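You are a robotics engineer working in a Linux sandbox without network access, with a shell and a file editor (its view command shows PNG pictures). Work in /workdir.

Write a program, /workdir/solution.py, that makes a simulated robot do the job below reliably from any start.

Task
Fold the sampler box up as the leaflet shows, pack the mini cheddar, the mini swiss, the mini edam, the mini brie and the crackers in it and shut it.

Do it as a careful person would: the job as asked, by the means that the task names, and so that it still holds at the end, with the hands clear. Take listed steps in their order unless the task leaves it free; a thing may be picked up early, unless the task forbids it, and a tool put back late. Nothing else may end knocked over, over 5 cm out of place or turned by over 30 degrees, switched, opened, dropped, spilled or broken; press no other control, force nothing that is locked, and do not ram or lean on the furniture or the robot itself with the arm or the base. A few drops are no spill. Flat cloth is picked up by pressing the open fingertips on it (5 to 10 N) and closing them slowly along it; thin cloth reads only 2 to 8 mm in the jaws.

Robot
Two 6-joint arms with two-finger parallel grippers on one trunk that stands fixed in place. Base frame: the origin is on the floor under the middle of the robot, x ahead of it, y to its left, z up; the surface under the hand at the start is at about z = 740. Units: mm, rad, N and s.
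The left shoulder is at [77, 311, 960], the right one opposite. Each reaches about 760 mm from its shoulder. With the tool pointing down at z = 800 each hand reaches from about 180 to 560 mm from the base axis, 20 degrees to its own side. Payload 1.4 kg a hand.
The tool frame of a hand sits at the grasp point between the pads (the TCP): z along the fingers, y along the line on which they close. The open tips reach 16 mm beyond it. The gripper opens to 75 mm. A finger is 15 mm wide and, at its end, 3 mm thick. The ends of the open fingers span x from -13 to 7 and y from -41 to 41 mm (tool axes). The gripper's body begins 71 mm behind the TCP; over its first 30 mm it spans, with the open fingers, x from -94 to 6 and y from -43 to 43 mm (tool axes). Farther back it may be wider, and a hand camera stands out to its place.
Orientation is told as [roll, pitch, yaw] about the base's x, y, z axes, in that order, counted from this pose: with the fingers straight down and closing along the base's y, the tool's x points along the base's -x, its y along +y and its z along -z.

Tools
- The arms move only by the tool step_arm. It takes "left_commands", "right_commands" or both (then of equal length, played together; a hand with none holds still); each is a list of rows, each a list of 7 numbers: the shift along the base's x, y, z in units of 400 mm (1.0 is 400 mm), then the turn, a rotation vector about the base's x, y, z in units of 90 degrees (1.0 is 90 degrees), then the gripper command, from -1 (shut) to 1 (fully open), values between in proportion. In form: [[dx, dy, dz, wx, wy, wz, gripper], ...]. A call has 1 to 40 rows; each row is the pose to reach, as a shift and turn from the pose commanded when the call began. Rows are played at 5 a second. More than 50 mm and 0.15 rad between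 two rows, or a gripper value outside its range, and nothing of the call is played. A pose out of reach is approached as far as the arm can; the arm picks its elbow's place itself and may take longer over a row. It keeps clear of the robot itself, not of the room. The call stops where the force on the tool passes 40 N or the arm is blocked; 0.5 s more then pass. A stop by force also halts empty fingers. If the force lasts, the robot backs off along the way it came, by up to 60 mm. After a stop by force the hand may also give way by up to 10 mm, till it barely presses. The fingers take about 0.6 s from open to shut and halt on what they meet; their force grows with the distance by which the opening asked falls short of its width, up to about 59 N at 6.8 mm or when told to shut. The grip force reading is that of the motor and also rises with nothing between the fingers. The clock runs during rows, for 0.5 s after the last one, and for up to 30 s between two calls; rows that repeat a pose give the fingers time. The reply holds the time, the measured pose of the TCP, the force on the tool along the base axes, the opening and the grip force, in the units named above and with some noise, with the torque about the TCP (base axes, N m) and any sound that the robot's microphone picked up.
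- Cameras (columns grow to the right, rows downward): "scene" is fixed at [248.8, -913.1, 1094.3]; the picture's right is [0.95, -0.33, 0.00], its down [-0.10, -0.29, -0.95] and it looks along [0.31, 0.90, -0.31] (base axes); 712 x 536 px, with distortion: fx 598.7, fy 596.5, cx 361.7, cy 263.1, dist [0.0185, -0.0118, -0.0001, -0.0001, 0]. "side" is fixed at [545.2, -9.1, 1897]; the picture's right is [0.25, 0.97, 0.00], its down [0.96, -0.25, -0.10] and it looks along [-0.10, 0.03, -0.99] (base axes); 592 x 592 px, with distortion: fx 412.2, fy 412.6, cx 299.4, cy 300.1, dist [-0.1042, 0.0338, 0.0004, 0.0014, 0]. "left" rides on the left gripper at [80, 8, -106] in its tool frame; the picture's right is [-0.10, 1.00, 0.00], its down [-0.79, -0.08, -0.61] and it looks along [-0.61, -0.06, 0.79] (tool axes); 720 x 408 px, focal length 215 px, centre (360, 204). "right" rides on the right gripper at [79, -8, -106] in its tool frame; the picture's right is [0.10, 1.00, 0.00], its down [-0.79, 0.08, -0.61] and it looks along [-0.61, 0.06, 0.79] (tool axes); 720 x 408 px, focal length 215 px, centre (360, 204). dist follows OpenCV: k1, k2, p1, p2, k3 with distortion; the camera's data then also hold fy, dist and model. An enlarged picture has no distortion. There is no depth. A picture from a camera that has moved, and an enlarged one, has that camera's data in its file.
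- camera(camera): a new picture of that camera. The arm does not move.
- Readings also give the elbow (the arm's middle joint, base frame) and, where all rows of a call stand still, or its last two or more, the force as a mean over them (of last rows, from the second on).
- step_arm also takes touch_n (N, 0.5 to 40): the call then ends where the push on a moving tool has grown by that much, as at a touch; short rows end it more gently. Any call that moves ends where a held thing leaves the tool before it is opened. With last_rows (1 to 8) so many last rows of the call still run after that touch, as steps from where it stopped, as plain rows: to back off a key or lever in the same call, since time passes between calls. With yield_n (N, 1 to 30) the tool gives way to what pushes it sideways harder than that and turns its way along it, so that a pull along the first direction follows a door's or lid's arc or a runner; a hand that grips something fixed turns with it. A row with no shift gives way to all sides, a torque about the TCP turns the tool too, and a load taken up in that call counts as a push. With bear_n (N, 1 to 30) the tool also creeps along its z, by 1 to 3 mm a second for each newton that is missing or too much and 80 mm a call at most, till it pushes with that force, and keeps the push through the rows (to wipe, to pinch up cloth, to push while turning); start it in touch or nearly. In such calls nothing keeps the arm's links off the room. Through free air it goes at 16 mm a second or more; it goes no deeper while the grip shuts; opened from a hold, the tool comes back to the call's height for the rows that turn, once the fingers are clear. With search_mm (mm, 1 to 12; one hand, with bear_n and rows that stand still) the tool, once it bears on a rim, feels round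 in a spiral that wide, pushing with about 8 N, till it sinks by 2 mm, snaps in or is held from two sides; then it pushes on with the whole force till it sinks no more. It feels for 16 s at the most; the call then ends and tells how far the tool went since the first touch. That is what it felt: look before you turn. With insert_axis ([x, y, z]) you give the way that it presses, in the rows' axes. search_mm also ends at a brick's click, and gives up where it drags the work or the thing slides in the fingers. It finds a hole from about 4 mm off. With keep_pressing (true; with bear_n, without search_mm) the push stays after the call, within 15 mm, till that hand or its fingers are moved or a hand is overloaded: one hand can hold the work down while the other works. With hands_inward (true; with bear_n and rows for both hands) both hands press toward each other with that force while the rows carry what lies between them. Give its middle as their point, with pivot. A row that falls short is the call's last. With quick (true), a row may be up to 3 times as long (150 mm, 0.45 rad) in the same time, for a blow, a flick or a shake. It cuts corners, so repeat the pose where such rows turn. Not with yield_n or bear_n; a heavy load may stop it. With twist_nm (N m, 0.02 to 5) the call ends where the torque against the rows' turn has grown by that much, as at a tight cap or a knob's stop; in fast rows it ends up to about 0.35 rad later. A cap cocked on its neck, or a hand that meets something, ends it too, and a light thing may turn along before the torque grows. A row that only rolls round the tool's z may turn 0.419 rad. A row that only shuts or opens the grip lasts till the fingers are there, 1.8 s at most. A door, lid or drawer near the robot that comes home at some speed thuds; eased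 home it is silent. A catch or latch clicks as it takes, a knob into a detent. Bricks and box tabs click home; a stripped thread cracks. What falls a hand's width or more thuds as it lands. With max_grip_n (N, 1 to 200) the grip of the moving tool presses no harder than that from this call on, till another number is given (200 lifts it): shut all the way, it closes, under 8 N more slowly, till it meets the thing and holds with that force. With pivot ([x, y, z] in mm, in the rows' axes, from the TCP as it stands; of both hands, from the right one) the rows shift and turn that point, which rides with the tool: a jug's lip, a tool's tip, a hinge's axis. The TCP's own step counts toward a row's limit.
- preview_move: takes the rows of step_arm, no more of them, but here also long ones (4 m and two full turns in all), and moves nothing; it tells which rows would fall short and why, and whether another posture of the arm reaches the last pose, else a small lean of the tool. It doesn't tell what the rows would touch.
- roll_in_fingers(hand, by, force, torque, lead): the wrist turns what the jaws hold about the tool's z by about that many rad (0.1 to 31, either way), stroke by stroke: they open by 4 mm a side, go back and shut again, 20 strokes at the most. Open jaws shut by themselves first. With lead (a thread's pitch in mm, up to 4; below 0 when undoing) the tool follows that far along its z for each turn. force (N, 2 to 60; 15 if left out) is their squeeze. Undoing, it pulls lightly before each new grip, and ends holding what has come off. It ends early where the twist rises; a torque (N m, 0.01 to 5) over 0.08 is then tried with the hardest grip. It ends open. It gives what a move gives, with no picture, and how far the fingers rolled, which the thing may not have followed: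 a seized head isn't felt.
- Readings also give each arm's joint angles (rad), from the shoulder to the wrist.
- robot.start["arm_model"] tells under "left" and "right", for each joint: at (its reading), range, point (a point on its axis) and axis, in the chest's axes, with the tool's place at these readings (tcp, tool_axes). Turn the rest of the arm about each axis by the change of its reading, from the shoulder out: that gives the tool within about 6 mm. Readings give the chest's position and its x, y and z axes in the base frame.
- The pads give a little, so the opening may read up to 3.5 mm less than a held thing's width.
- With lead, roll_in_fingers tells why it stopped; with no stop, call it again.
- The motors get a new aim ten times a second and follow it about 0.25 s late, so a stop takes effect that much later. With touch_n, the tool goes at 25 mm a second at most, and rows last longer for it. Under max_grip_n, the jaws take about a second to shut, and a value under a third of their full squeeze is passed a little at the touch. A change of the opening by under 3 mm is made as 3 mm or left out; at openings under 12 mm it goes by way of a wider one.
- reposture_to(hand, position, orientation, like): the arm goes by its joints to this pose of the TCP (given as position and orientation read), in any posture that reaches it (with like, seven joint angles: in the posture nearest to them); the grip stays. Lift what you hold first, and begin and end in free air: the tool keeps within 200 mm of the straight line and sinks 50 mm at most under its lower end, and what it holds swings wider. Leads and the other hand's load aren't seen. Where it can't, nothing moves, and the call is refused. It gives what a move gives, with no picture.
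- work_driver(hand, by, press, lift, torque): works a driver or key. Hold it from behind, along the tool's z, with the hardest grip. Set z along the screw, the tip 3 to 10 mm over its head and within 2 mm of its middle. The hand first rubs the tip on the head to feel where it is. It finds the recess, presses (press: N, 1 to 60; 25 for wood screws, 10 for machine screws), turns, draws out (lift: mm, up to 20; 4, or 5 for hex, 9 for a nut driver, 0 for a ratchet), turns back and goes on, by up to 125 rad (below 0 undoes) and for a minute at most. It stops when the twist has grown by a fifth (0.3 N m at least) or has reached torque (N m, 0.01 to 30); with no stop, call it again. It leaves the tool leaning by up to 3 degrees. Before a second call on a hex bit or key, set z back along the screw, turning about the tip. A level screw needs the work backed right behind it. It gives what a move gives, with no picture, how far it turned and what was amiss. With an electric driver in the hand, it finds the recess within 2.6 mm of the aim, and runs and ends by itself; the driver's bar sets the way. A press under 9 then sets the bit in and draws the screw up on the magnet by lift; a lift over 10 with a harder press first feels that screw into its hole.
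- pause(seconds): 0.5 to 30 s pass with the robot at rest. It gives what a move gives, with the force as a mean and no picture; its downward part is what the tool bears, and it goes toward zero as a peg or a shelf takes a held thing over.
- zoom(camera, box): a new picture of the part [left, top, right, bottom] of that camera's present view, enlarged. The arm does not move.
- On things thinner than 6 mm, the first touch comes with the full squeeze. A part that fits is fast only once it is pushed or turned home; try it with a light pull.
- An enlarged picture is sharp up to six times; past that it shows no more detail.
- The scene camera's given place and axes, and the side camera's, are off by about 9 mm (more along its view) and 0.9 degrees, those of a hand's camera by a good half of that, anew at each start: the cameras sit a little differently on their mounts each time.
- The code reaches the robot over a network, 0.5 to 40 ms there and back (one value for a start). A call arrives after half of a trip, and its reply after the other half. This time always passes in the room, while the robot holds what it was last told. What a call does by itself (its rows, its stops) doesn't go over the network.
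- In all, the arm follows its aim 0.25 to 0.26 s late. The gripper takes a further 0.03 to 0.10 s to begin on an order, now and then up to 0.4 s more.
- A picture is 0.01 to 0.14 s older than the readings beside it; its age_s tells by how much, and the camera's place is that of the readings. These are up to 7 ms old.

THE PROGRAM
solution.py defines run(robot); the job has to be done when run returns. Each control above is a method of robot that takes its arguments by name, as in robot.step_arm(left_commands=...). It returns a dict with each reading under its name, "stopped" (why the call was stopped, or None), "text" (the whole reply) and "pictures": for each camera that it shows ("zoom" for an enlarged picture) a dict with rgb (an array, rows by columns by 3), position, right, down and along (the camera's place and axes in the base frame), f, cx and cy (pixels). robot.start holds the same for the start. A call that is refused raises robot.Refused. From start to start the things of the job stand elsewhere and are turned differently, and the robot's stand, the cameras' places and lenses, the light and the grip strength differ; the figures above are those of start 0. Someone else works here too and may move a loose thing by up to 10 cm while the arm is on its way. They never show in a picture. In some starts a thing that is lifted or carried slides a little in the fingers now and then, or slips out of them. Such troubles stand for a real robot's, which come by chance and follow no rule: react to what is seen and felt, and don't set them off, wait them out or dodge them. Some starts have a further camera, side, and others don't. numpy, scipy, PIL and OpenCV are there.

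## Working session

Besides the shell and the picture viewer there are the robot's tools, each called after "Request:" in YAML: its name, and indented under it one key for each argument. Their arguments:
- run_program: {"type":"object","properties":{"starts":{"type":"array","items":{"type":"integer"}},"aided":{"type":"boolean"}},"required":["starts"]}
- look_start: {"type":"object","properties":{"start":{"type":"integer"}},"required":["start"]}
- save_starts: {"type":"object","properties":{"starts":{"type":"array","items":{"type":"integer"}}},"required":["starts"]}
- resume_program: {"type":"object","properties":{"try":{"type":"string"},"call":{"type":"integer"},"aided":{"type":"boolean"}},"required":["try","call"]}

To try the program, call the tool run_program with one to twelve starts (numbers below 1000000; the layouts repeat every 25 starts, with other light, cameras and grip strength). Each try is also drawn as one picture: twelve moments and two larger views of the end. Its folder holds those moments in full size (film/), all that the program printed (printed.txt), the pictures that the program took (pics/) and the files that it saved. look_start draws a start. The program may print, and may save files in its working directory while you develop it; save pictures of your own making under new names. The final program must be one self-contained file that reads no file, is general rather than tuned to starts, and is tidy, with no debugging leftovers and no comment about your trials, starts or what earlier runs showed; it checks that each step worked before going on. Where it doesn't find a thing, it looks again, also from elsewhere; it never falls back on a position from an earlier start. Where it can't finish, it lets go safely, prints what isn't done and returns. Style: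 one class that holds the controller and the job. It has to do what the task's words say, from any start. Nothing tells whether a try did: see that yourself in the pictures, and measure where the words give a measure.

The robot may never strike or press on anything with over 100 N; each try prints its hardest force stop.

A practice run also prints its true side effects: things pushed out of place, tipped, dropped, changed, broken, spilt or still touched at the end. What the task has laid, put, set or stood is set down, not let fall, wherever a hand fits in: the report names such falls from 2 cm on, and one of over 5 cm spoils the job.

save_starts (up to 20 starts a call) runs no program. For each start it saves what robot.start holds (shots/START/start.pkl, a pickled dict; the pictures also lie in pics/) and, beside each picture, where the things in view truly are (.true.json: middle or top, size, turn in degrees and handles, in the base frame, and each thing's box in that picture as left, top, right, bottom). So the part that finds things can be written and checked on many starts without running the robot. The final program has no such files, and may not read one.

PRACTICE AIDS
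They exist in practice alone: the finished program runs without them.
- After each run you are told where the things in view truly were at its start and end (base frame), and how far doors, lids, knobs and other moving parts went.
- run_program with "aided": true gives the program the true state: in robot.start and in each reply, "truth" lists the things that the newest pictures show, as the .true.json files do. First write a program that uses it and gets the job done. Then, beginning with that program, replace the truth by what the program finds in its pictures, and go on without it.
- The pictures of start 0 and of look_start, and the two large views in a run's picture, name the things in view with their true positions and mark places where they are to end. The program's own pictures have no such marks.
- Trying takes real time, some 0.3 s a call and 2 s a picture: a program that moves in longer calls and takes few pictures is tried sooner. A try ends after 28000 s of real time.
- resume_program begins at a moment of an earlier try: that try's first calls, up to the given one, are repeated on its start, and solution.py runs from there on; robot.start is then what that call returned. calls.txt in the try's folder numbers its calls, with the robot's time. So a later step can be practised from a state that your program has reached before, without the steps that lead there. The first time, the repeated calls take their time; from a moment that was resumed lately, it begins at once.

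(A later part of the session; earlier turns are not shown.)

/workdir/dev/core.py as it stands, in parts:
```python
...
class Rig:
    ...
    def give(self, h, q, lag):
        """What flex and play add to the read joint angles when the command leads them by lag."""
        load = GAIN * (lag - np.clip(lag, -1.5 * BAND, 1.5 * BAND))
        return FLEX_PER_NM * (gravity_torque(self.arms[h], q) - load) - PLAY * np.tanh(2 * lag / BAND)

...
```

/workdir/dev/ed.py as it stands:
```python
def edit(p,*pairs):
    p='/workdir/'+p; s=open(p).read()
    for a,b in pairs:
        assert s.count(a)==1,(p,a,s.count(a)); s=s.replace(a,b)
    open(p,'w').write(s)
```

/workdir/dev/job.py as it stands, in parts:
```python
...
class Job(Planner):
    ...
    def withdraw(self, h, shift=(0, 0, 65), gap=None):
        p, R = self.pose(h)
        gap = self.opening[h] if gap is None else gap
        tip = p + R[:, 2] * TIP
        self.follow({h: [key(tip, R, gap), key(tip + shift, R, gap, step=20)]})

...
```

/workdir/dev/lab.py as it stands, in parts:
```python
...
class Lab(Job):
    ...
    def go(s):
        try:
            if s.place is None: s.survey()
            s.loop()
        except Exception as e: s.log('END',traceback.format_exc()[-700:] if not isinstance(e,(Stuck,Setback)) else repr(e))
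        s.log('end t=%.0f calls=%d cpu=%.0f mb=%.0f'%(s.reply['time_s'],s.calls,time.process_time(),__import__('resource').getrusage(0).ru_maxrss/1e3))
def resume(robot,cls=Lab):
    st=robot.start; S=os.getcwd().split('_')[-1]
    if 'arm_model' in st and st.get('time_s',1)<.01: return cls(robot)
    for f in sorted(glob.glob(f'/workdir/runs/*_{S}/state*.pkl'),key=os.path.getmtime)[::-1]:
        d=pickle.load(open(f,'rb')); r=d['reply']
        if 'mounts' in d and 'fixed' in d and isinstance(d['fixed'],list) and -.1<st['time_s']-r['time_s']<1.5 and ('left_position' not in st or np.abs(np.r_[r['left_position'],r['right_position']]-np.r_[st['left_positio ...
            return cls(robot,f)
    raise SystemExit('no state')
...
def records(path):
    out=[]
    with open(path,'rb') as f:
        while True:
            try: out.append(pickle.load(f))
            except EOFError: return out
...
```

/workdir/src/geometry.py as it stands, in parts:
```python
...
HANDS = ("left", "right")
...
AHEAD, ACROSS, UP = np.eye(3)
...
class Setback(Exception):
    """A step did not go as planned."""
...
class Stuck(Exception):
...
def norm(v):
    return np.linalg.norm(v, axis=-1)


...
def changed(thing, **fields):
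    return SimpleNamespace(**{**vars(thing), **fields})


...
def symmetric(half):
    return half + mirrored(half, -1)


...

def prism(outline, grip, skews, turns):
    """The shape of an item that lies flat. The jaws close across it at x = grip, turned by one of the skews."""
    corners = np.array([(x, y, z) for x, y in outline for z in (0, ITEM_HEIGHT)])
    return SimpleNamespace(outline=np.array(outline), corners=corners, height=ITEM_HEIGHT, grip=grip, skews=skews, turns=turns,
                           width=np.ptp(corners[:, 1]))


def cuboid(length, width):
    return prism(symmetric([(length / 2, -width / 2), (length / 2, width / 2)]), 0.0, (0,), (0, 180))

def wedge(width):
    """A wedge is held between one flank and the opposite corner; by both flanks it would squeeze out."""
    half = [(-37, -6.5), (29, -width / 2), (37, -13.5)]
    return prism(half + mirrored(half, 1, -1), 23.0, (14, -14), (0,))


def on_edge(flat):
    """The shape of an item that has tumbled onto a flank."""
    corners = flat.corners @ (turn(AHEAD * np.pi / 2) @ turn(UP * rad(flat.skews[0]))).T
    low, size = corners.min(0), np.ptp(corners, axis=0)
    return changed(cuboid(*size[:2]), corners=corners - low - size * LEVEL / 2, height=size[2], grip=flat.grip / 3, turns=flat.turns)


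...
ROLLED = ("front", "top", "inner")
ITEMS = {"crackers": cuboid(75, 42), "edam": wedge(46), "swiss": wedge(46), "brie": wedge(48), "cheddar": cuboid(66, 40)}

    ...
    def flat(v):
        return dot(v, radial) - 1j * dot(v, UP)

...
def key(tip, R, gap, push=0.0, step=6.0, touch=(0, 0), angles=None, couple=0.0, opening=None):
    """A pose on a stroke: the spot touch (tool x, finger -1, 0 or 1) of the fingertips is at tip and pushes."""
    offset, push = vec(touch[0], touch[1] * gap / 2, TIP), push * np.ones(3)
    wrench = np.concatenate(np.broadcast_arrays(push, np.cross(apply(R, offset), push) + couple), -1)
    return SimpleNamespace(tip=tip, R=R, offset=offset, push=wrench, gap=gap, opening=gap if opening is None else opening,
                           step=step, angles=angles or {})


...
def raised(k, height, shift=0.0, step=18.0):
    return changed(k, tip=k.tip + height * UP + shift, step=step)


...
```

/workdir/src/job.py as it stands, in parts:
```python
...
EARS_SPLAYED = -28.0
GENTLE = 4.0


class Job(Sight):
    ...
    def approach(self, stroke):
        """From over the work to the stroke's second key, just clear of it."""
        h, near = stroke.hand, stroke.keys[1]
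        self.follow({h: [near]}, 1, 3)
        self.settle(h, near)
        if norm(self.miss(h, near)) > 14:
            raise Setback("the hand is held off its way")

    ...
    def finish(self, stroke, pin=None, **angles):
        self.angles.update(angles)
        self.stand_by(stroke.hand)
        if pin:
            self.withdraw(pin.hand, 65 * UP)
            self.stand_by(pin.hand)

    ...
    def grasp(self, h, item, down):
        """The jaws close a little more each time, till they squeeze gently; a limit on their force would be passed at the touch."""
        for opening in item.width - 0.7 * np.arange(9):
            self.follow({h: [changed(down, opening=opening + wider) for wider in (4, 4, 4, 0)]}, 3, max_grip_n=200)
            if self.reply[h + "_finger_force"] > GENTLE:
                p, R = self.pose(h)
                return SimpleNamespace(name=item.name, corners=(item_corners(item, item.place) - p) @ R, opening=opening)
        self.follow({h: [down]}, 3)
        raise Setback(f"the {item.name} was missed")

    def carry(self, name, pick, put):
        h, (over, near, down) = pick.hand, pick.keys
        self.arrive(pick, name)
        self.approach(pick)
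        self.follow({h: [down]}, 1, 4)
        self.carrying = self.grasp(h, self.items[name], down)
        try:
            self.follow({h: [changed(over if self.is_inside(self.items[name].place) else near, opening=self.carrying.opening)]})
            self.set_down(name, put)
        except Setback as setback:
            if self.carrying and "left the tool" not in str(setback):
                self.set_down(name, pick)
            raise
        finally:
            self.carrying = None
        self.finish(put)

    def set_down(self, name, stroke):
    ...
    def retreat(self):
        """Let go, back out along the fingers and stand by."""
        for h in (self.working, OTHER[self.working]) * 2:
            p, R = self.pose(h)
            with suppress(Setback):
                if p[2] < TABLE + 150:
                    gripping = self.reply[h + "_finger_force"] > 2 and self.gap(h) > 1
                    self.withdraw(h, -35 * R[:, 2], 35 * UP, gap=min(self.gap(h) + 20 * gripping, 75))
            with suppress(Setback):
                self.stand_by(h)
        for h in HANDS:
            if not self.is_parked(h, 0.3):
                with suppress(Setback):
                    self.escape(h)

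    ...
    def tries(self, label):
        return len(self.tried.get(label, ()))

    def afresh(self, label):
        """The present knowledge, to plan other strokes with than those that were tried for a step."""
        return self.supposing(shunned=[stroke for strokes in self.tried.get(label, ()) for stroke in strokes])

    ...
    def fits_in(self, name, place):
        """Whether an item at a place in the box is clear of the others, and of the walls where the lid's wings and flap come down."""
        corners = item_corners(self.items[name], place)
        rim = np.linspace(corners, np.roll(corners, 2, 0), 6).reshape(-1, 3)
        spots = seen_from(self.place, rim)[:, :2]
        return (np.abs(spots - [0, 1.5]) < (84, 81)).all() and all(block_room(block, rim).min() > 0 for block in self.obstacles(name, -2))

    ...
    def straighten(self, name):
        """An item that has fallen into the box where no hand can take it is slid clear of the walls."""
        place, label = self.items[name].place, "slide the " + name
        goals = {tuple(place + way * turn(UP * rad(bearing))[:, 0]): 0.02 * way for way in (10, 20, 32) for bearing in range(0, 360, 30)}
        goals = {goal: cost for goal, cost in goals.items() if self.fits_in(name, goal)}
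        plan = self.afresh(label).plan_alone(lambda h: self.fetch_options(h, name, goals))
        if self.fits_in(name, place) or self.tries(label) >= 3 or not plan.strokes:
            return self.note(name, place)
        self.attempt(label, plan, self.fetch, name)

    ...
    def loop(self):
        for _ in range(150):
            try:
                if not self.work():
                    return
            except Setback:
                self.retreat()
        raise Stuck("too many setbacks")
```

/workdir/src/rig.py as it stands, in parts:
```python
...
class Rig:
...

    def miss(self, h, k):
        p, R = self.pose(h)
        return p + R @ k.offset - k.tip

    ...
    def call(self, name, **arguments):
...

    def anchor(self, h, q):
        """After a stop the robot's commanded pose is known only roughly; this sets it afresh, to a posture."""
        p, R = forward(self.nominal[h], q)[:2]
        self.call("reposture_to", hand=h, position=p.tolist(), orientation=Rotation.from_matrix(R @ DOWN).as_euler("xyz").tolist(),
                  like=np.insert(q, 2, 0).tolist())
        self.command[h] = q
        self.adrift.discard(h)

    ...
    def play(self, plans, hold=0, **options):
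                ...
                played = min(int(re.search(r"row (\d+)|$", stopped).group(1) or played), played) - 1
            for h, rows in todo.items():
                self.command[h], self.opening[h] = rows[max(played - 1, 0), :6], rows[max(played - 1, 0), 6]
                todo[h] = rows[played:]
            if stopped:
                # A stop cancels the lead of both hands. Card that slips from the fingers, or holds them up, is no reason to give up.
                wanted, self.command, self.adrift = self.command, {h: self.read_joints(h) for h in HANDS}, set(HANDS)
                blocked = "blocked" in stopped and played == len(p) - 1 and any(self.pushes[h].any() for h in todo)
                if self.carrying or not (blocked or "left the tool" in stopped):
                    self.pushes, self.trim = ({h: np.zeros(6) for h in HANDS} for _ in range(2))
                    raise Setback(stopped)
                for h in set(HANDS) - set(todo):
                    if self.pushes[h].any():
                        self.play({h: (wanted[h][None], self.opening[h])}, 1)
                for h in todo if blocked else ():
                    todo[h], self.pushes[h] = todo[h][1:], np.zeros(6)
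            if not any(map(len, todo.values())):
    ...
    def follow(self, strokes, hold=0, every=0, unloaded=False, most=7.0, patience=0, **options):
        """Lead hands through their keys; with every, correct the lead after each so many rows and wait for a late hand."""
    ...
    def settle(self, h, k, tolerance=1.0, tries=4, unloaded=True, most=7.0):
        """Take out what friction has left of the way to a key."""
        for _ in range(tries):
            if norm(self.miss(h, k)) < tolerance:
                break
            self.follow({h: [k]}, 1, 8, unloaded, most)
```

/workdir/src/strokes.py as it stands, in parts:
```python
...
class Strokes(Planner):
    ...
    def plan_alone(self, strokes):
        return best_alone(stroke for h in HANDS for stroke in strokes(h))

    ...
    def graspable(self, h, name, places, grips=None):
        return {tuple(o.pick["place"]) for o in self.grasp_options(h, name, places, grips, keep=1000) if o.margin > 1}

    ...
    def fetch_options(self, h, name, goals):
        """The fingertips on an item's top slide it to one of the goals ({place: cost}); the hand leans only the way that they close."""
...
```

```bash
cd /workdir/dev; cat > t_h.py <<'E'
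from lab import *
def show(run,h,a,b):
    M=[m for m in records(f'/workdir/runs/{run}/moves.pkl') if a<=m['n']<=b]; print(run)
    for m,n in zip(M,M[1:]):
        x,y=m[h],n[h]; print('  ',m['n'],(x['pose'][0]+15*x['pose'][1][:,2]-TABLE*UP).round(1),'q',np.degrees(x['q']).round(1)[1:4],'cmd-q',np.degrees(y['cmd']-x['q']).round(2)[1:4].tolist(),'trim',np.degrees(x['trim']).round(2)[1:4].tolist())
show('100_start9','right',369,390);show('100_start9','right',170,183)
E
python t_h.py
```

```text
100_start9
   369 [ 287.8 -386.2  264.9] q [-17.  112.   65.7] cmd-q [-0.02, 0.02, 0.04] trim [0.26, -0.14, -0.12]
   371 [ 629.9 -454.2   41.7] q [66.6 40.2 53.2] cmd-q [1.76, -2.29, -0.15] trim [0.0, 0.0, 0.0]
   374 [ 599.5 -464.    21.5] q [67.6 45.9 44.7] cmd-q [1.1, -0.06, -0.84] trim [-0.02, -1.12, 0.4]
   376 [ 613.3 -462.2   42.6] q [66.5 44.8 44. ] cmd-q [-2.06, -1.44, -0.62] trim [-0.56, -1.26, -0.06]
   378 [ 600.3 -462.7   25. ] q [67.  46.3 44.1] cmd-q [1.29, -0.05, -0.4] trim [-0.35, -0.57, 0.04]
   380 [ 616.4 -465.9   45.1] q [66.6 44.1 43.7] cmd-q [1.03, -0.33, 0.11] trim [-0.45, -1.01, 0.04]
   382 [ 595.  -458.8   21.7] q [67.1 47.  44.8] cmd-q [1.09, -0.33, 0.75] trim [-0.45, 0.24, 0.67]
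   384 [ 609.9 -465.5   13.2] q [68.1 47.8 40.1] cmd-q [1.9, 0.12, -0.81] trim [-0.63, -0.78, 0.26]
   386 [ 608.8 -464.9   12.4] q [68.3 47.9 39.7] cmd-q [1.23, -0.11, -0.22] trim [0.0, -0.52, -0.05]
   388 [ 608.2 -464.1   10.1] q [68.4 47.9 39.7] cmd-q [1.05, -0.11, -0.06] trim [0.0, -0.52, -0.05]
100_start9
   170 [ 290.2 -385.7  265.4] q [-16.7 111.6  65.7] cmd-q [-0.69, 0.66, 0.55] trim [-0.17, 0.54, -0.02]
   173 [ 290.1 -385.6  265.2] q [-16.7 111.7  65.7] cmd-q [-0.67, 0.61, 0.58] trim [-0.17, 0.54, -0.02]
   175 [ 290.1 -385.6  265.2] q [-16.7 111.7  65.7] cmd-q [-0.66, 0.6, 0.57] trim [-0.17, 0.54, -0.02]
   177 [ 290.  -385.7  265.2] q [-16.7 111.7  65.7] cmd-q [-0.65, 0.58, 0.57] trim [-0.17, 0.54, -0.02]
   179 [ 289.9 -385.7  265.1] q [-16.7 111.7  65.7] cmd-q [-0.65, 0.58, 0.56] trim [-0.17, 0.54, -0.02]
   181 [ 289.9 -385.7  265.1] q [-16.7 111.7  65.7] cmd-q [-0.65, 0.57, 0.56] trim [-0.17, 0.54, -0.02]
```

```bash
cd /workdir/dev; cat > e1.py <<'E'
from ed import edit
edit('src/geometry.py',
('''def prism(outline, grip, skews, turns):
    """The shape of an item that lies flat. The jaws close across it at x = grip, turned by one of the skews."""''',
'''def prism(outline, grip, skews, turns, give):
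    """The shape of an item that lies flat. The jaws close across it at x = grip, turned by one of the skews, to its width less give."""'''),
('''                           width=np.ptp(corners[:, 1]))


def cuboid(length, width):
    return prism(symmetric([(length / 2, -width / 2), (length / 2, width / 2)]), 0.0, (0,), (0, 180))''',
'''                           width=np.ptp(corners[:, 1]), give=give)


def cuboid(length, width, give=4.0):
    return prism(symmetric([(length / 2, -width / 2), (length / 2, width / 2)]), 0.0, (0,), (0, 180), give)'''),
('23.0, (14, -14), (0,))','23.0, (14, -14), (0,), 4.0)'),
('changed(cuboid(*size[:2]), corners','changed(cuboid(*size[:2], flat.give), corners'),
('"crackers": cuboid(75, 42)','"crackers": cuboid(75, 42, 0.9)'))
edit('src/rig.py',
('''    def miss(self, h, k):''','''    def squeeze(self, h):
        return self.reply[h + "_finger_force"]

    def miss(self, h, k):'''),
('''    def anchor(self, h, q):''','''    def has_lost_load(self):
        if self.carrying and self.squeeze(self.working) < 1:
            self.call("pause", seconds=0.7)
        return bool(self.carrying) and self.squeeze(self.working) < 1

    def anchor(self, h, q):'''),
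('''                if self.carrying or not (blocked or "left the tool" in stopped):''','''                if not (blocked or "left the tool" in stopped) or self.has_lost_load():'''),
('''        """Take out what friction has left of the way to a key."""
        for _ in range(tries):
            if norm(self.miss(h, k)) < tolerance:
                break
            self.follow({h: [k]}, 1, 8, unloaded, most)''','''        """Take out what friction has left of the way to a key; a hand that has shot past it is sent only part of the way back."""
        miss = np.zeros(3)
        for _ in range(tries):
            before, miss = miss, self.miss(h, k)
            if norm(miss) < tolerance:
                break
            overshot = miss @ before < 0 and norm(miss) > 3
            self.follow({h: [raised(k, 0, 0.6 * overshot * miss, k.step)]}, 1, 8, unloaded, most)'''))
edit('src/job.py',
('GENTLE = 4.0\n',''),
('''        """The jaws close a little more each time, till they squeeze gently; a limit on their force would be passed at the touch."""
        for opening in item.width - 0.7 * np.arange(9):
            self.follow({h: [changed(down, opening=opening + wider) for wider in (4, 4, 4, 0)]}, 3, max_grip_n=200)
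            if self.reply[h + "_finger_force"] > GENTLE:''','''        """The jaws close a little more each time, till they squeeze gently; the limit on their force alone is passed at the touch."""
        for opening in item.width - item.give - 0.4 * np.arange(5):
            self.follow({h: [changed(down, opening=opening + 4)] * 6 + [changed(down, opening=opening)]}, 3, max_grip_n=7)
            if self.squeeze(h) > 1.8:'''),
('''        self.follow({h: [down]}, 3)
        raise Setback(f"the {item.name} was missed")''','''        self.follow({h: [down]}, 4)
        raise Setback(f"the {item.name} was missed")'''),
('''        except Setback as setback:
            if self.carrying and "left the tool" not in str(setback):
                self.set_down(name, pick)
            raise
        finally:
            self.carrying = None
        self.finish(put)
''','''        except Setback:
            if self.has_lost_load():
                self.carrying = None
                self.withdraw(h, 20 * UP, gap=down.gap)
            elif self.carrying:
                self.set_down(name, pick)
            raise
        finally:
            self.carrying = None
        self.finish(put)
'''),
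('''        self.follow({h: [near]}, 1, 3)
        self.settle(h, near)
        self.follow({h: [down]}, 1, 4)
        self.carrying, opening''','''        if self.has_lost_load():
            raise Setback(f"the {name} has slipped")
        self.follow({h: [near]}, 1, 3)
        self.settle(h, near)
        self.follow({h: [down]}, 1, 4)
        self.carrying, opening'''),
('self.reply[h + "_finger_force"] > 2 and','self.squeeze(h) > 1 and'),
('''        """An item that has fallen into the box where no hand can take it is slid clear of the walls."""''','''        """An item that has fallen into the box where no hand can take it is slid clear of the walls and of the others."""'''),
('''        plan = self.afresh(label).plan_alone(lambda h: self.fetch_options(h, name, goals))
        if self.fits_in(name, place) or self.tries(label) >= 3 or not plan.strokes:''','''        good = set().union(*(self.graspable(h, name, goals) for h in HANDS))
        goals, job = {goal: cost + 2 * (goal not in good) for goal, cost in goals.items()}, self.afresh(label)
        plan = job.plan_alone(lambda h: job.fetch_options(h, name, goals))
        if self.tries(label) >= 3 or not plan.strokes:'''))
E
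python e1.py; cd ..; grep -n "cuboid\|prism\|on_edge" src/vision.py; cat dev/build.py; cat dev/dry.py | head -60
```

```text
399:SHAPES = {name: [changed(shape, name=name, marks=item_marks(shape), odds=odds) for shape, odds in ((flat, 0), (on_edge(flat), -0.1))]
"""Merge src/ into one file: python dev/build.py [target]"""
import re,sys
HEAD='''"""Fold the sampler box, pack the goods in it and shut it.

The program looks before each step: it fits a model of the creased card to the pictures, picks the next step that the
leaflet allows, plans it as strokes of the fingertips, plays them, and looks again to see what came of it.
Lengths are in mm, forces in N, crease angles in degrees and all other angles in rad unless named otherwise.
"""
'''
top,body=[],[]
for name in 'geometry vision rig planner strokes sight job'.split():
    s=open(f'/workdir/src/{name}.py').read()
    s=re.sub(r'^from \w+ import \*\n','',s,flags=re.M)
    parts=re.split(r'^class (?:Rig|Planner|Strokes|Sight|Job)\b.*:\n',s,flags=re.M)
    if parts[0].strip():
        if name=='strokes': top.append('# ------------------------------------------------------------------ the folds\n\n'+parts[0].strip('\n'))
        elif name=='job': top[-1]+='\n'+parts[0].strip('\n')
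        else: top.append(parts[0].strip('\n'))
    body+=[p.strip('\n') for p in parts[1:]]
s=HEAD+'\n\n\n'.join(top)+'\n\n\nclass SamplerBoxJob:\n    """The controller of both arms, and the job."""\n\n'+'\n\n'.join(body)+'\n\n\ndef run(robot):\n    SamplerBoxJob(robot).run()\n'
s=re.sub(r'^ *self\.tightest = .*\n','',s,flags=re.M).replace('self.errors = errors','errors')
compile(s,'solution','exec')
open(sys.argv[1] if len(sys.argv)>1 else '/workdir/solution.py','w').write(s); print(s.count('\n'),'lines')
"""Dry run of the decision logic with ideal outcomes."""
from f3 import *
from lab import *
class Dry(Job):
    def observe(s): pass
    def attempt(s,label,plan,action,*a,most=5):
        s.out.append(f'{label.replace("the ","").replace("make way to","→")[:22]} {plan.margin:.1f}' if plan.margin<ENOUGH or 'aside' in label or label[:4] in('move','fetc') else ('→' if label[:4]=='make' else label[0]))
        s.tried.setdefault(label,[]).append(plan.strokes)
        if s.tries(label)>5: raise Stuck(label)
        if not plan.strokes: raise Setback(label)
        f=getattr(action,'func',action).__name__; a=(*getattr(action,'args',()),*a); A=s.angles
        if f=='lift': A[a[0]]=22
        if f=='raise_front': A.update(front=37,top=0,inner=17)
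        if f=='crease_top': A.update(front=28,top=52,inner=11)
        if f=='press_tabs': s.clicked=True
        if f in('fold','fold_ear'): A[a[0]]=rest_angle(a[1]) if f=='fold' else 88
        if f=='fold' and a[0]=='flap': A['flap']=57
        if f=='fold' and a[0] in SIDES: A.update({e:-35 for e in subtree(a[0])[1:]})
        if f=='roll': A.update({'front':90,'top':80,'inner':100,'side+':89,'side-':89}); s.latched=True
        if f=='prop': A.update(back=14)
        if f=='swing': A.update(back=31)
        if f=='shut': A.update(back=90,lid=90,flap=90)
        if f=='shift': s.place=a[0]; s.items.update({n:changed(s.items[n],place=placed_on(s.place,p)) for n,p in s.packed.items()})
        if f=='fetch': s.items[a[0]]=changed(s.items[a[0]],place=plan.strokes[0].pick['goal'])
        if f=='carry': s.note(a[0],plan.strokes[1].pick['place'])
    def retreat(s): pass
if __name__=='__main__':
  for k in map(int,sys.argv[1:]):
    c=world(k,Dry); c.out=[]; t=time.time()
    try: c.loop()
    except Stuck as e: c.out.append('STUCK '+str(e))
    print(k,'%.0fs'%(time.time()-t),len(c.out),' '.join(o if len(o)==1 else f'[{o}]' for o in c.out),flush=True)
```

```bash
cd /workdir; cat src/vision.py
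```

```text
from geometry import *

# ------------------------------------------------------------------ pictures


def camera_of(picture):
    return nearest_rotation(np.array([picture[k] for k in ("right", "down", "along")]).T), np.array(picture["position"])


def project(picture, pose, points):
    d = (points - pose[1]) @ pose[0]
    x, y = d[..., 0] / np.maximum(d[..., 2], 1.0), d[..., 1] / np.maximum(d[..., 2], 1.0)
    if "dist" in picture:
        k1, k2, p1, p2, k3 = picture["dist"]
        r = np.minimum(x * x + y * y, 1.5)
        gain = 1 + r * (k1 + r * (k2 + r * k3))
        x, y = x * gain + 2 * p1 * x * y + p2 * (r + 2 * x * x), y * gain + p1 * (r + 2 * y * y) + 2 * p2 * x * y
    return np.stack([picture["cx"] + picture["f"] * x, picture["cy"] + picture.get("fy", picture["f"]) * y], -1)


def in_view(picture, pose, points, border=3, uv=None):
    uv = project(picture, pose, points) if uv is None else uv
    height, width = picture["rgb"].shape[:2]
    return (((points - pose[1]) @ pose[0][:, 2] > 30) & (uv > border).all(-1)
            & (uv[..., 0] < width - border) & (uv[..., 1] < height - border))


def sample(image, uv):
    uv = uv.astype(np.float32) - np.float32(0.5)
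    return cv2.remap(image, uv[..., 0], uv[..., 1], cv2.INTER_LINEAR, borderMode=cv2.BORDER_REPLICATE)


def colour_masks(picture):
    """Pixels that have the colour of card, and pixels that have the colour of the table."""
    smooth = cv2.GaussianBlur(picture["rgb"].astype(np.float32), (0, 0), 1.0)
    red, green, blue = np.moveaxis(smooth, 2, 0)
    total = red + green + blue + 10
    card = ((red - green) / total > 0.03) & ((green - blue) / total > 0.015) & (total > 110) & (blue / total > 0.17)
    return card.astype(np.float32), ((green - red) / total > 0.05).astype(np.float32) * (green > blue)


def flat_outline(step=5.0):
    points, directions = [], []
    for panel in PANELS.values():
        for a, b in zip(panel.outline, np.roll(panel.outline, -1, 0)):
            along, count = unit(b - a), int(np.linalg.norm(b - a) // step)
            for i in range(count):
                p = a + (b - a) * (i + 0.5) / count
                outside = (float(p[0] + 6 * along[1]), float(p[1] - 6 * along[0]))
                if all(cv2.pointPolygonTest(q.outline, outside, False) < 0 for q in PANELS.values()):
                    points.append([*p, CARD])
                    directions.append([*along, 0])
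    return np.array(points), np.array(directions)


FLAT_POINTS, FLAT_DIRECTIONS = flat_outline()
CARD_COLOUR = vec(170, 143, 106)


def locate_blank(views, near=None, cell=5.0):
    """Coarse place (x, y, yaw) of the flat blank from (picture, pose) pairs, with the share that matches."""
    xs, ys = np.arange(-150, 1100, cell), np.arange(-800, 800, cell)
    ground = np.stack(np.broadcast_arrays(xs[:, None], ys[None], TABLE + CARD), -1)
    votes = np.zeros(ground.shape[:2], np.float32)
    for picture, pose in views:
        card, table = colour_masks(picture)
        votes += sample(card - table, project(picture, pose, ground)) * in_view(picture, pose, ground)
    votes = np.clip(votes, -1, 1)
    half, best = int(430 / cell), (-np.inf, None)
    padded = cv2.copyMakeBorder(votes, half, half, half, half, cv2.BORDER_CONSTANT, value=0)
    for yaw in rad(np.arange(0, 360, 2.0)) if near is None else near[2] + rad(np.arange(-12, 13, 2.0)):
        shape = np.zeros((2 * half + 1,) * 2, np.uint8)
        for panel in PANELS.values():
            corners = (panel.outline @ turn(UP * yaw)[:2, :2].T / cell + half)[:, ::-1]
            cv2.fillPoly(shape, [np.round(corners * 16).astype(np.int32)], 1, shift=4)
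        kernel = 2.0 * shape - cv2.dilate(shape, np.ones((13, 13), np.uint8))
        score = cv2.matchTemplate(padded, kernel.astype(np.float32), cv2.TM_CCORR) / np.abs(kernel).sum()
        i, j = np.unravel_index(score.argmax(), score.shape)
        best = max(best, (score[i, j], (xs[i], ys[j], yaw)), key=lambda b: b[0])
    return np.array(best[1]), best[0]


def colour_gains(picture, pose, place):
    """Factors for red, green and blue that give the flat blank its usual colour."""
    axes, origin = frame_at(place)
    points = origin + CARD * UP + (scattered(400) * [160, 420] - [80, 90]) @ axes.T[:2]
    uv = project(picture, pose, points[None])
    shown = (sample(colour_masks(picture)[0], uv) > 0.5) & in_view(picture, pose, points[None])
    return CARD_COLOUR / np.median(sample(picture["rgb"], uv)[shown], 0) if shown.sum() > 30 else 1.0


def fit_camera_to_blank(picture, pose, place):
    """Camera pose from the flat blank's outline, with its information matrix; None if too little of it shows."""
    frame, origin = frame_at(place)
    points, directions = origin + FLAT_POINTS @ frame.T, FLAT_DIRECTIONS @ frame.T
    red = picture["rgb"][..., 0].astype(np.float32)
    card, table = colour_masks(picture)
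    card = cv2.GaussianBlur(card, (0, 0), 1.0)
    R, t = pose
    for span in (25, 16, 10, 6, 3, 2, 2):
        uv = project(picture, (R, t), points)
        normal = unit(project(picture, (R, t), points + directions / 2) - uv)[:, ::-1] * [-1, 1]
        step = 0.5 if span > 4 else 0.25
        offsets, k = np.arange(-span - 2, span + 2.01, step), int(0.75 / step)
        lines = uv[:, None] + normal[:, None] * offsets[:, None]
        profile = sample(card * 120 if span > 4 else red, lines)
        drop = np.pad(profile[:, :-2 * k] - profile[:, 2 * k:], ((0, 0), (k, k)))
        score = drop * sample(table, lines + 6 * normal[:, None]) * (sample(card, lines - 3 * normal[:, None]) > 0.5)
        found, strength = peaks(score * np.exp(-0.5 * (offsets / span) ** 2), drop, offsets)
        good = (strength > 8) & in_view(picture, (R, t), points)
        if good.sum() < 40:
            return None
        targets, sigma = (uv + normal * found[:, None])[good], max(0.3, span / 5)

        def misfit(x):
            seen = project(picture, (turn(x[3:]) @ R, t + x[:3]), points[good])
            return np.sum((seen - targets) * normal[good], 1)

        for _ in range(4):
            r, J = linearise(misfit, [0.1] * 3 + [1e-4] * 3)
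            weight = 1 / (sigma ** 2 + r ** 2)
            information = J.T @ (J * weight[:, None])
            x = -np.linalg.solve(information + np.diag([1 / 25] * 3 + [1e3] * 3), J.T @ (weight * r))
            R, t = turn(x[3:]) @ R, t + x[:3]
    return SimpleNamespace(R=R, t=t, information=information, count=good.sum()) if np.median(abs(r)) < 0.5 else None


def peaks(score, value, offsets):
    """For each row, the offset with the best score, refined on value, and that score."""
    rows, j = np.arange(len(score)), np.clip(score.argmax(1), 1, len(offsets) - 2)
    before, here, after = value[rows, j - 1], value[rows, j], value[rows, j + 1]
    shift = 0.5 * (before - after) / np.minimum(before - 2 * here + after, -1e-6)
    return offsets[j] + (offsets[1] - offsets[0]) * np.clip(shift, -1, 1), score[rows, j]


def linearise(function, steps):
    value = function(np.zeros(len(steps)))
    return value, np.array([(function(e * h) - value) / h for e, h in zip(np.eye(len(steps)), steps)]).T


def study(picture, pose, distance):
    """A view: which pixels show the table, card or something dark, and where the card has edges."""
    red, green, blue = np.moveaxis(cv2.GaussianBlur(picture["rgb"].astype(np.float32), (0, 0), 0.8), 2, 0)
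    total = red + green + blue + 10
    warm, sallow = (red - green) / total, (green - blue) / total
    table = ramp(warm, -0.035, -0.065) * ramp(sallow, 0.01, 0.03)
    card = ramp(warm, 0.012, 0.03) * ramp(warm, 0.17, 0.13) * ramp(sallow, 0.02, 0.04) * ramp(sallow, 0.19, 0.15)
    view = SimpleNamespace(picture=picture, pose=pose, total=total, warm=warm, sallow=sallow, table=table, card=card,
                           pale=ramp(np.hypot(warm, sallow), 0.06, 0.04) * ramp(total, 170, 230), edges={})
    slopes = np.array([[cv2.Sobel(layer, cv2.CV_32F, 1 - axis, axis) / 8 for axis in (0, 1)] for layer in (np.log(total), 4 * warm)])
    scale = float(np.clip(picture["f"] / distance, 0.4, 2.0))
    gx, gy = slopes.transpose(1, 0, 2, 3) / np.sqrt((slopes ** 2).sum((0, 1)) + (0.035 / max(scale, 1)) ** 2)
    near_card = cv2.dilate(card, np.ones((7, 7), np.uint8))
    tensor = np.dstack([(gx * gx).sum(0), (gx * gy).sum(0), (gy * gy).sum(0)]).astype(np.float32) * near_card[..., None]
    known = np.minimum(card + table, 1)
    for blur in (3.0, 0.8):
        view.edges[blur] = cv2.GaussianBlur(np.dstack([tensor * max(1, blur / 1.5), known]), (0, 0), blur * scale)
    return view


def probe(view, image, points):
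    """The image's values where points of shape (m, n, 3) show, and nought outside the picture."""
    uv = project(view.picture, view.pose, points)
    values = sample(image, uv)
    return (values.T * in_view(view.picture, view.pose, points, uv=uv).T).T


def locate_furniture(views, place, cell=4.0):
    """The table's lowest and highest corner, and the place (x, y, yaw) of the middle of the leaflet's foot."""
    xs, ys = np.arange(60, 1100, cell), np.arange(-900, 900, cell)
    ground = np.stack(np.broadcast_arrays(xs[:, None], ys[None], TABLE), -1)
    green, pale = (np.max([probe(view, getattr(view, n), ground) for view in views], 0) for n in ("table", "pale"))
    half, best = int(260 / cell), (-np.inf, None)
    votes = cv2.copyMakeBorder(np.where(green > 0.5, 1, -pale).astype(np.float32), half, half, half, half, cv2.BORDER_CONSTANT, value=0)
    offsets = np.stack(np.meshgrid(*[np.arange(-half, half + 1) * cell] * 2, indexing="ij"), -1)
    for yaw in rad(np.arange(-45, 46, 1.5)):
        behind, along = np.moveaxis(offsets @ turn(UP * yaw)[:2, :2], -1, 0)
        inside = (behind > 0) & (abs(along) < LEAFLET.width / 2)
        kernel = np.where(inside, -1.0 * (behind < 40), (abs(behind) < 30) & (abs(along) < LEAFLET.width / 2 + 40))
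        score = cv2.matchTemplate(votes, kernel.astype(np.float32), cv2.TM_CCORR) / np.abs(kernel).sum() - (xs < place[0])[:, None]
        i, j = np.unravel_index(score.argmax(), score.shape)
        best = max(best, (score[i, j], np.array([xs[i], ys[j], yaw])), key=lambda b: b[0])
    steep = [view for view in views if view.pose[1][2] - TABLE > 2 * (place[0] - 150 - view.pose[1][0])] or views
    top = np.max([probe(view, view.table * (view.total > 0.6 * np.median(view.total[view.table > 0.5])), ground) for view in steep], 0)
    rows, columns = (np.flatnonzero(counts > 0.25 * counts.max()) for counts in (top.sum(1), green.sum(0)))
    return np.array([[xs[rows[0]] - cell / 2, ys[columns[0]]], [xs[rows[-1]], ys[columns[-1]]]]), best[1] if best[0] > 0.5 else None


# ------------------------------------------------------------------ following the box
# A state is (x, y, yaw, crease angles) in mm and degrees. The wall's top is too narrow to be seen by itself,
# so the inner wall's entry stands for the sum of the two.


def scattered(count):
    """Points that fill the unit square evenly."""
    return (0.5 + np.arange(count)[:, None] * [0.7549, 0.5698]) % 1


def panel_marks(name, step=7.0):
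    """Points on a panel's rims, the rims' directions, points that fill the panel, and the area that each of those stands for."""
    outline, rims = PANELS[name].outline, []
    for a, b in zip(outline, np.roll(outline, -1, 0)):
        along, count = unit(b - a), int(norm(b - a) / step + 0.5)
        for i in range(count):
            p = a + (b - a) * (i + 0.5) / count
            beyond = (float(p[0] + 0.6 * along[1]), float(p[1] - 0.6 * along[0]))
            creased = any(cv2.pointPolygonTest(other.outline, beyond, False) > 0 for other in PANELS.values())
            rims += [[*p, z * CARD / 2, *along, 0] for z in ((-1,) if creased else (-1, 1))]
    spacing, low, size = 4.5 + 0.04 * np.ptp(outline, axis=0).min(), outline.min(0), np.ptp(outline, axis=0)
    spots = low + size * scattered(size.prod() // spacing ** 2)
    faces = [[x, y, 0] for x, y in spots if cv2.pointPolygonTest(outline, (x, y), False) > 0]
    return SimpleNamespace(rims=np.array(rims, np.float32), faces=np.array(faces, np.float32), area=spacing ** 2)


MARKS = {name: panel_marks(name) for name in PANELS}
BOUNDS = np.array([[panel.outline.min(0) + 1, panel.outline.max(0) - 1] for panel in PANELS.values()])
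ENTRIES = ["x", "y", "yaw", *(name for name in CREASES if name != "top")]
RANGES = {**dict.fromkeys(EARS, (-60, 126, 3)), **dict.fromkeys((*SIDES, *WINGS, "flap"), (0, 126, 3)),
          "front": (0, 100, 5), "inner": (0, 181, 7.5), "back": (0, 96, 4.5), "lid": (-4, 96, 4)}


def state_of(place, angles):
    return np.r_[place[:2], np.degrees(place[2]), [angles[name] + angles["top"] * (name == "inner") for name in ENTRIES[3:]]]


def meaning(state):
    """The place and the crease angles of a state, or of several."""
    angles = dict(zip(ENTRIES[3:], state.T[3:]))
    top = np.interp(angles["inner"], [0, 22, 60, 130, 180], [0, 3, 50, 58, 80])
    return state[..., :3] * [1, 1, rad(1)], {**angles, "top": top, "inner": angles["inner"] - top}


def frames_of(states):
    place, angles = meaning(states)
    frames = panel_frames(place, {name: a[:, None] for name, a in angles.items()})
    return {name: (R.astype(np.float32), t[:, None].astype(np.float32)) for name, (R, t) in frames.items()}


def outline_of(name, frame):
    return frame[1] + np.pad(PANELS[name].outline, ((0, 0), (0, 1))) @ np.swapaxes(frame[0], -1, -2)


def silhouette(view, frames):
    """The pixels that the panels cover."""
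    mask = np.zeros(view.card.shape, np.uint8)
    for name, frame in frames.items():
        cv2.fillPoly(mask, [np.clip(project(view.picture, view.pose, outline_of(name, frame)), -9000, 9000).astype(np.int32)], 1)
    return mask


def cover_score(views, images, frames, names, stride=1):
    """For each state, the sum of the views' images over what the named panels cover."""
    score = 0
    for name in names:
        (R, t), marks = frames[name], MARKS[name]
        points = marks.faces[::stride] @ R.transpose(0, 2, 1) + t
        for view, image in zip(views, images):
            facing = np.abs(dot(unit(points.mean(1) - view.pose[1]), R[..., 2]))[:, 0]
            score = score + probe(view, image, points).sum(1) * (facing + 0.05) * marks.area * stride / 60
    return score


def rims_of(frames, names, stride=1):
    """For each state, points on the named panels' rims and the rims' directions."""
    return [np.concatenate([MARKS[name].rims[::stride, i:i + 3] @ frames[name][0].transpose(0, 2, 1) + (i == 0) * frames[name][1]
                            for name in names], 1) for i in (0, 3)]


def in_sight(views, frames, points):
    """For each view, which of the points no panel hides."""
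    axes, origins = (np.stack(part, 1) for part in zip(*frames.values()))
    local = (points[:, None] - origins) @ axes
    for view in views:
        eye = (view.pose[1].astype(np.float32) - origins) @ axes
        share = local[..., 2] / (local[..., 2] - eye[..., 2] + 1e-6)
        hidden = (share > 6e-4) & (share < 1)
        for i in (0, 1):
            spot = local[..., i] + share * (eye[..., i] - local[..., i])
            hidden &= (spot > BOUNDS[:, 0, i, None]) & (spot < BOUNDS[:, 1, i, None])
        yield ~hidden.any(1)


def rim_score(views, blur, frames, names, stride=1):
    """For each state, how well edges in the pictures follow the named panels' rims."""
    points, directions = rims_of(frames, names, stride)
    return stride * sum((rim_match(view, view.edges[blur], points, directions) * shown).sum(1)
                        for view, shown in zip(views, in_sight(views, frames, points)))


def rim_match(view, edges, points, directions):
    """How well an edge in the picture follows each piece of a rim."""
    uv = project(view.picture, view.pose, points)
    along = project(view.picture, view.pose, points + directions) - uv
    length = norm(along) + 1e-6
    (tx, ty), (xx, xy, yy, known) = np.moveaxis(along, -1, 0) / length, np.moveaxis(sample(edges, uv), -1, 0)
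    across = ty * ty * xx - 2 * tx * ty * xy + tx * tx * yy
    weight = np.minimum(length * norm(points - view.pose[1]) / view.picture["f"], 1) * in_view(view.picture, view.pose, points, uv=uv)
    return weight * (1.3 * across - 0.3 * (xx + yy) - 0.1 * known)


def scan(state, choices, rate, pull=0.0):
    """The best state among all combinations of the choices ({entry: values}); pull is the cost of a change."""
    states = np.tile(state, (1 + np.prod([len(values) for values in choices.values()]), 1))
    states[1:, [ENTRIES.index(name) for name in choices]] = list(product(*choices.values()))
    frames = frames_of(states)
    sunk = sum(np.maximum(TABLE - 2 - outline_of(name, frame)[..., 2].min(-1), 0) for name, frame in frames.items() if name not in EARS)
    bent = np.minimum(np.abs(states[:, 3:]), 2).sum(1)
    return states[(rate(frames) - pull * np.sqrt(np.abs(states - state)).sum(1) - 5 * sunk - 2 * bent).argmax()]


def around(state, count, **steps):
    choices = {name: state[ENTRIES.index(name)] + step * np.arange(-count, count + 1) for name, step in steps.items()}
    return {name: np.unique(values.clip(*RANGES[name][:2])) if name in RANGES else values for name, values in choices.items()}


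def find_place(views, state, steps):
    """The state with the box's place searched for, in the steps from far to near."""
    images = [view.card - view.table for view in views]
    for step in steps:
        rate = partial(cover_score, views, images, stride=8) if step > 5 else partial(rim_score, views, 3.0 if step > 1 else 0.8, stride=5)
        state = scan(state, around(state, 2, x=step, y=step, yaw=step / 4), partial(rate, names=PANELS), 0.1)
    return state


def find_angles(views, state, names):
    """The state with the named creases, the first of which carries the others, searched for over their whole range."""
    moving, stride = subtree(names[0]), 2 * len(names) - 1
    others = {name: frame for name, frame in panel_frames(*meaning(state)).items() if name not in moving}
    images = [view.card * (1.3 - silhouette(view, others)) - 0.3 - 0.7 * view.table for view in views]

    def rate(frames):
        return cover_score(views, images, frames, moving, stride) + rim_score(views, 3.0, frames, moving, stride)

    return scan(state, {name: np.arange(*RANGES[name]) for name in names}, rate, 1.0)


def correct_aim(view, state, reach=rad(0.6)):
    """Shift the picture of a camera whose aim is a little off so that it fits the box."""
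    def shifted(shift):
        return changed(view, picture={**view.picture, "cx": view.picture["cx"] + shift[0], "cy": view.picture["cy"] + shift[1]})

    frames = frames_of(state[None])
    for blur, step in ((3.0, reach / 2), (0.8, reach / 6)):
        shifts = view.picture["f"] * step * np.array(list(product(range(-2, 3), repeat=2)))
        view.picture = max(map(shifted, shifts), key=lambda other: rim_score([other], blur, frames, PANELS, 3)[0]).picture


def fit_to_box(view, state, pivot, chance):
    """The shift, and the turn about a pivot, that the box seems to have in a close view, and the share of its rims that then match."""
    frames = frames_of(state[None])
    points, directions = rims_of(frames, PANELS)
    shown = next(in_sight([view], frames, points)) & in_view(view.picture, view.pose, points) & (norm(points - pivot) < 330)
    points, directions = points[shown] - pivot, directions[shown]
    if len(points) < 40:
        return np.zeros(3), np.zeros(3), 1.0
    weights, scales = 1 / (0.5 + norm(points) / 200), np.r_[3, 3, 3, rad([0.8] * 3)]
    mean, cloud = np.zeros(6), np.eye(6)
    for blur in [3.0] * 5 + [0.8] * 9:
        trials = chance.multivariate_normal(mean, cloud, 120)
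        axes = turn(trials[:, 3:] * scales[3:]).transpose(0, 2, 1)
        match = rim_match(view, view.edges[blur], points @ axes + (pivot + trials[:, :3] * scales[:3])[:, None], directions @ axes)
        best = np.argsort(0.7 * (trials ** 2).sum(1) - match @ weights)[:24]
        cloud = 0.3 * cloud + 0.7 * (trials[best] - mean).T @ (trials[best] - mean) / len(best)
        mean = trials[best].mean(0)
    return *np.split(mean * scales, 2), match[best].mean()


def track_box(views, state):
    """The box's state, from a guess; the views with loose aim are corrected on the way."""
    for steps in ((30, 15, 8, 4, 2), (4, 2)):
        state = find_place(views, state, steps)
        for names in (*zip(SIDES), ("front", "inner"), ("back", "lid"), *zip((*EARS, *WINGS, "flap"))):
            state = find_angles(views, state, names)
    for blur, step in ((3.0, 2.0), (0.8, 0.8)):
        for view in views:
            if view.loose:
                correct_aim(view, state, rad(0.3 * step))
        state = find_place(views, state, [0.6 * step])
        for levers in ({"front": 1, "inner": 0.5}, {"back": 1.5, "lid": 1.2}, *({name: 0.8} for name in (*SIDES, *EARS, *WINGS, "flap"))):
            rate = partial(rim_score, views, blur, names=subtree(next(iter(levers))), stride=2 * len(levers) - 1)
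            state = scan(state, around(state, 5, **{name: step / lever for name, lever in levers.items()}), rate, 0.2)
    return state


# ------------------------------------------------------------------ finding the goods


def item_marks(shape, spacing=4.0):
    """Points that fill a shape's faces, and for each the normal times the share of a flat item's top that it stands for."""
    hull, marks = ConvexHull(shape.corners), []
    for (a, b, c), normal in zip(shape.corners[hull.simplices], hull.equations[:, :3]):
        spots = scattered(norm(np.cross(b - a, c - a)) // spacing ** 2 * (normal[2] > -0.9))
        marks += [[*(a + u * (b - a) + v * (c - a)), *normal] for u, v in spots if u + v < 1]
    marks = np.array(marks, np.float32)
    return marks[:, :3], marks[:, 3:] * np.float32(spacing ** 2 * ITEM_HEIGHT / hull.volume)


# An item is one of its shapes with a place; its odds count toward its score.
SHAPES = {name: [changed(shape, name=name, marks=item_marks(shape), odds=odds) for shape, odds in ((flat, 0), (on_edge(flat), -0.1))]
          for name, flat in ITEMS.items()}


def hidden_by(view, balls, blocks):
    """The pixels that balls and blocks cover."""
    mask = np.zeros(view.card.shape, np.uint8)
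    for centre, radius in zip(*balls):
        depth = (centre - view.pose[1]) @ view.pose[0][:, 2]
        if depth > 3 * radius:
            cv2.circle(mask, project(view.picture, view.pose, centre).astype(int).tolist(), int(view.picture["f"] * radius / depth), 1, -1)
    for axes, middle, half in blocks:
        corners = project(view.picture, view.pose, middle + np.array(list(product((-1, 1), repeat=3))) * half @ axes.T)
        cv2.fillConvexPoly(mask, cv2.convexHull(np.clip(corners, -9000, 9000).astype(np.int32)), 1)
    return mask


def item_evidence(view, frames, hidden):
    """For each item, how much each pixel speaks for it: its own colours do, and those of the table and the box's floor against."""
    warm, sallow, total = view.warm, view.sallow, view.total
    golden, lemon = ramp(sallow, 0.11, 0.14), ramp(sallow - 1.9 * warm, -0.02, 0.02)
    own = {"crackers": ramp(sallow, -0.06, -0.09), "edam": ramp(warm, 0.11, 0.16) * ramp(sallow, 0.035, 0.015),
           "brie": ramp(sallow, -0.005, -0.02) * ramp(sallow, -0.08, -0.06) * ramp(total, 280, 360) * ramp(warm, 0.03, 0),
           "swiss": golden * lemon, "cheddar": golden * (1 - lemon)}
    card = cv2.dilate(silhouette(view, frames), np.ones((5, 5), np.uint8)) * ramp(np.hypot(warm - 0.065, sallow - 0.088), 0.06, 0.04)
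    walls = silhouette(view, {name: frame for name, frame in frames.items() if frame[0][2, 2] < 0.97 or frame[1][2] > TABLE + 9})
    lit = np.maximum(ramp(total, 150, 240), ramp(np.hypot(warm, sallow), 0.06, 0.1) * ramp(total, 40, 70))
    thing = 0.6 * lit * (1 - view.table) * (1 - card) * (1 - hidden) - 0.8 * (view.table + card * (1 - walls))
    colours = sum(own.values())
    alike = {"swiss": own["cheddar"], "cheddar": own["swiss"], "crackers": own["brie"] + golden}
    return {name: (thing + 0.6 * (1 - hidden) * (2 * mine - colours + 0.7 * alike.get(name, 0))).astype(np.float32) for name, mine in own.items()}


def item_score(views, item, places, stride=1):
    """For each place, the evidence within the item's outline, summed over the views."""
    (axes, origin), (points, normals) = frame_at(places), item.marks
    axes, origin = axes.astype(np.float32).transpose(0, 2, 1), origin.astype(np.float32)[:, None]
    points, normals = points[::stride] @ axes + origin, normals[::stride] @ axes
    return stride * sum(view.weight * (probe(view, view.goods[item.name], points) * np.maximum(dot(normals, unit(view.pose[1] - origin))[..., 0], 0)).sum(1)
                        for view in views)


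def clutter(views, name, place):
    """How much of the same evidence there is round about a place."""
    ring = frame_at(place)[1] + turn(np.linspace(0, 2 * np.pi, 40)[:, None] * UP)[None] @ vec(70, 0, ITEM_HEIGHT / 2)
    return sum(view.weight * np.maximum(probe(view, view.goods[name], ring), 0).mean() for view in views)


def fit_item(views, item, most=180):
    """The item at its best place nearby, turned by about most degrees at the most, with its score."""
    place = item.place
    for step, turns, stride in ((6, range(-most, most + 1, 15), 5), (3, range(-12, 13, 4), 2), (1, range(-4, 5, 2), 1)):
        shifts = step * np.arange(-2, 3)
        places = place + np.array(list(product(shifts, shifts, rad(turns))))
        scores = item_score(views, item, places, stride)
        place = places[scores.argmax()]
    return changed(item, place=place, score=scores.max() - 2 * clutter(views, item.name, place) + item.odds)


def fit_shapes(views, name, place):
    return max((fit_item(views, changed(shape, place=place)) for shape in SHAPES[name]), key=lambda item: item.score)


def item_peaks(views, name, low, high, count=2, cell=6.0):
    """The likeliest spots for an item between two corners."""
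    xs, ys = (np.arange(a, b, cell) for a, b in zip(low, high))
    ground = np.stack(np.broadcast_arrays(xs[:, None], ys[None], TABLE + 0.75 * ITEM_HEIGHT), -1)
    votes = sum(view.weight * np.maximum(probe(view, view.goods[name], ground), -0.3) for view in views).astype(np.float32)
    votes = cv2.blur(votes, (7, 7)) - 1.5 * cv2.blur(np.maximum(votes, 0), (25, 25))
    for _ in range(count):
        i, j = np.unravel_index(votes.argmax(), votes.shape)
        cv2.circle(votes, (int(j), int(i)), int(45 / cell), -9.0, -1)
        yield np.array([xs[i], ys[j], 0.0])


def locate_items(views, known, packed, table):
    """The items that the views show. Known ones rather stay as they are, above all where hidden, and no two can be at one place."""
    spots, choices = [], []
    for spot in (spot for name in ITEMS for spot in item_peaks(views, name, table[0] + 15, table[1] - 15)):
        spots += [spot] * all(norm(spot - other) > 13 for other in spots)
    for name in ITEMS:
        fits, others = [], spots
        if name in known:
            old, near = known[name], fit_item(views, known[name], 0)
            fits = [(near if near.score > 0.5 else changed(near, place=old.place), 0.8 if name in packed else 0.25),
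                    (fit_shapes(views, name, old.place), 0)]
            others = [spot for spot in spots if near.score < 0.4 * len(views) and norm(spot[:2] - old.place[:2]) > 15]
        fits += sorted(((fit_shapes(views, name, spot), -0.5) for spot in others), key=lambda fit: -fit[0].score)[:3]
        choices.append([fit for fit in fits if fit[0].score + fit[1] > 0] + [(None, 0)])

    def worth(fits):
        clashes = sum(norm(a.place[:2] - b.place[:2]) < 24 for (a, _), (b, _) in combinations(fits, 2) if a and b)
        return sum(item.score + odds for item, odds in fits if item) - 9 * clashes

    return {item.name: item for item, _ in max(product(*choices), key=worth) if item}
```

```bash
cd /workdir/dev; timeout 500 python dry.py 13 15 2>&1 | tail -5; cat > ../solution.py <<'E'
import sys; sys.path.insert(0,'/workdir/dev')
from lab import *
def run(robot):
    resume(robot).go()
E
df -h /workdir | tail -1; du -sh ../runs
```

```text
13 60s 36 l f → l f → f f → f f [move edam 3.5] [move cheddar 2.6] → l → r c r p l f l f l f r f → p p p [fetch brie 4.5] p p s
15 63s 35 l f [move swiss 4.2] → l f → f f → f f → l → r c r p l f l f l f r f → p p p [move brie 2.0] p p s
/dev/vda        252G   16G   66G  20% /
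15G	../runs
```

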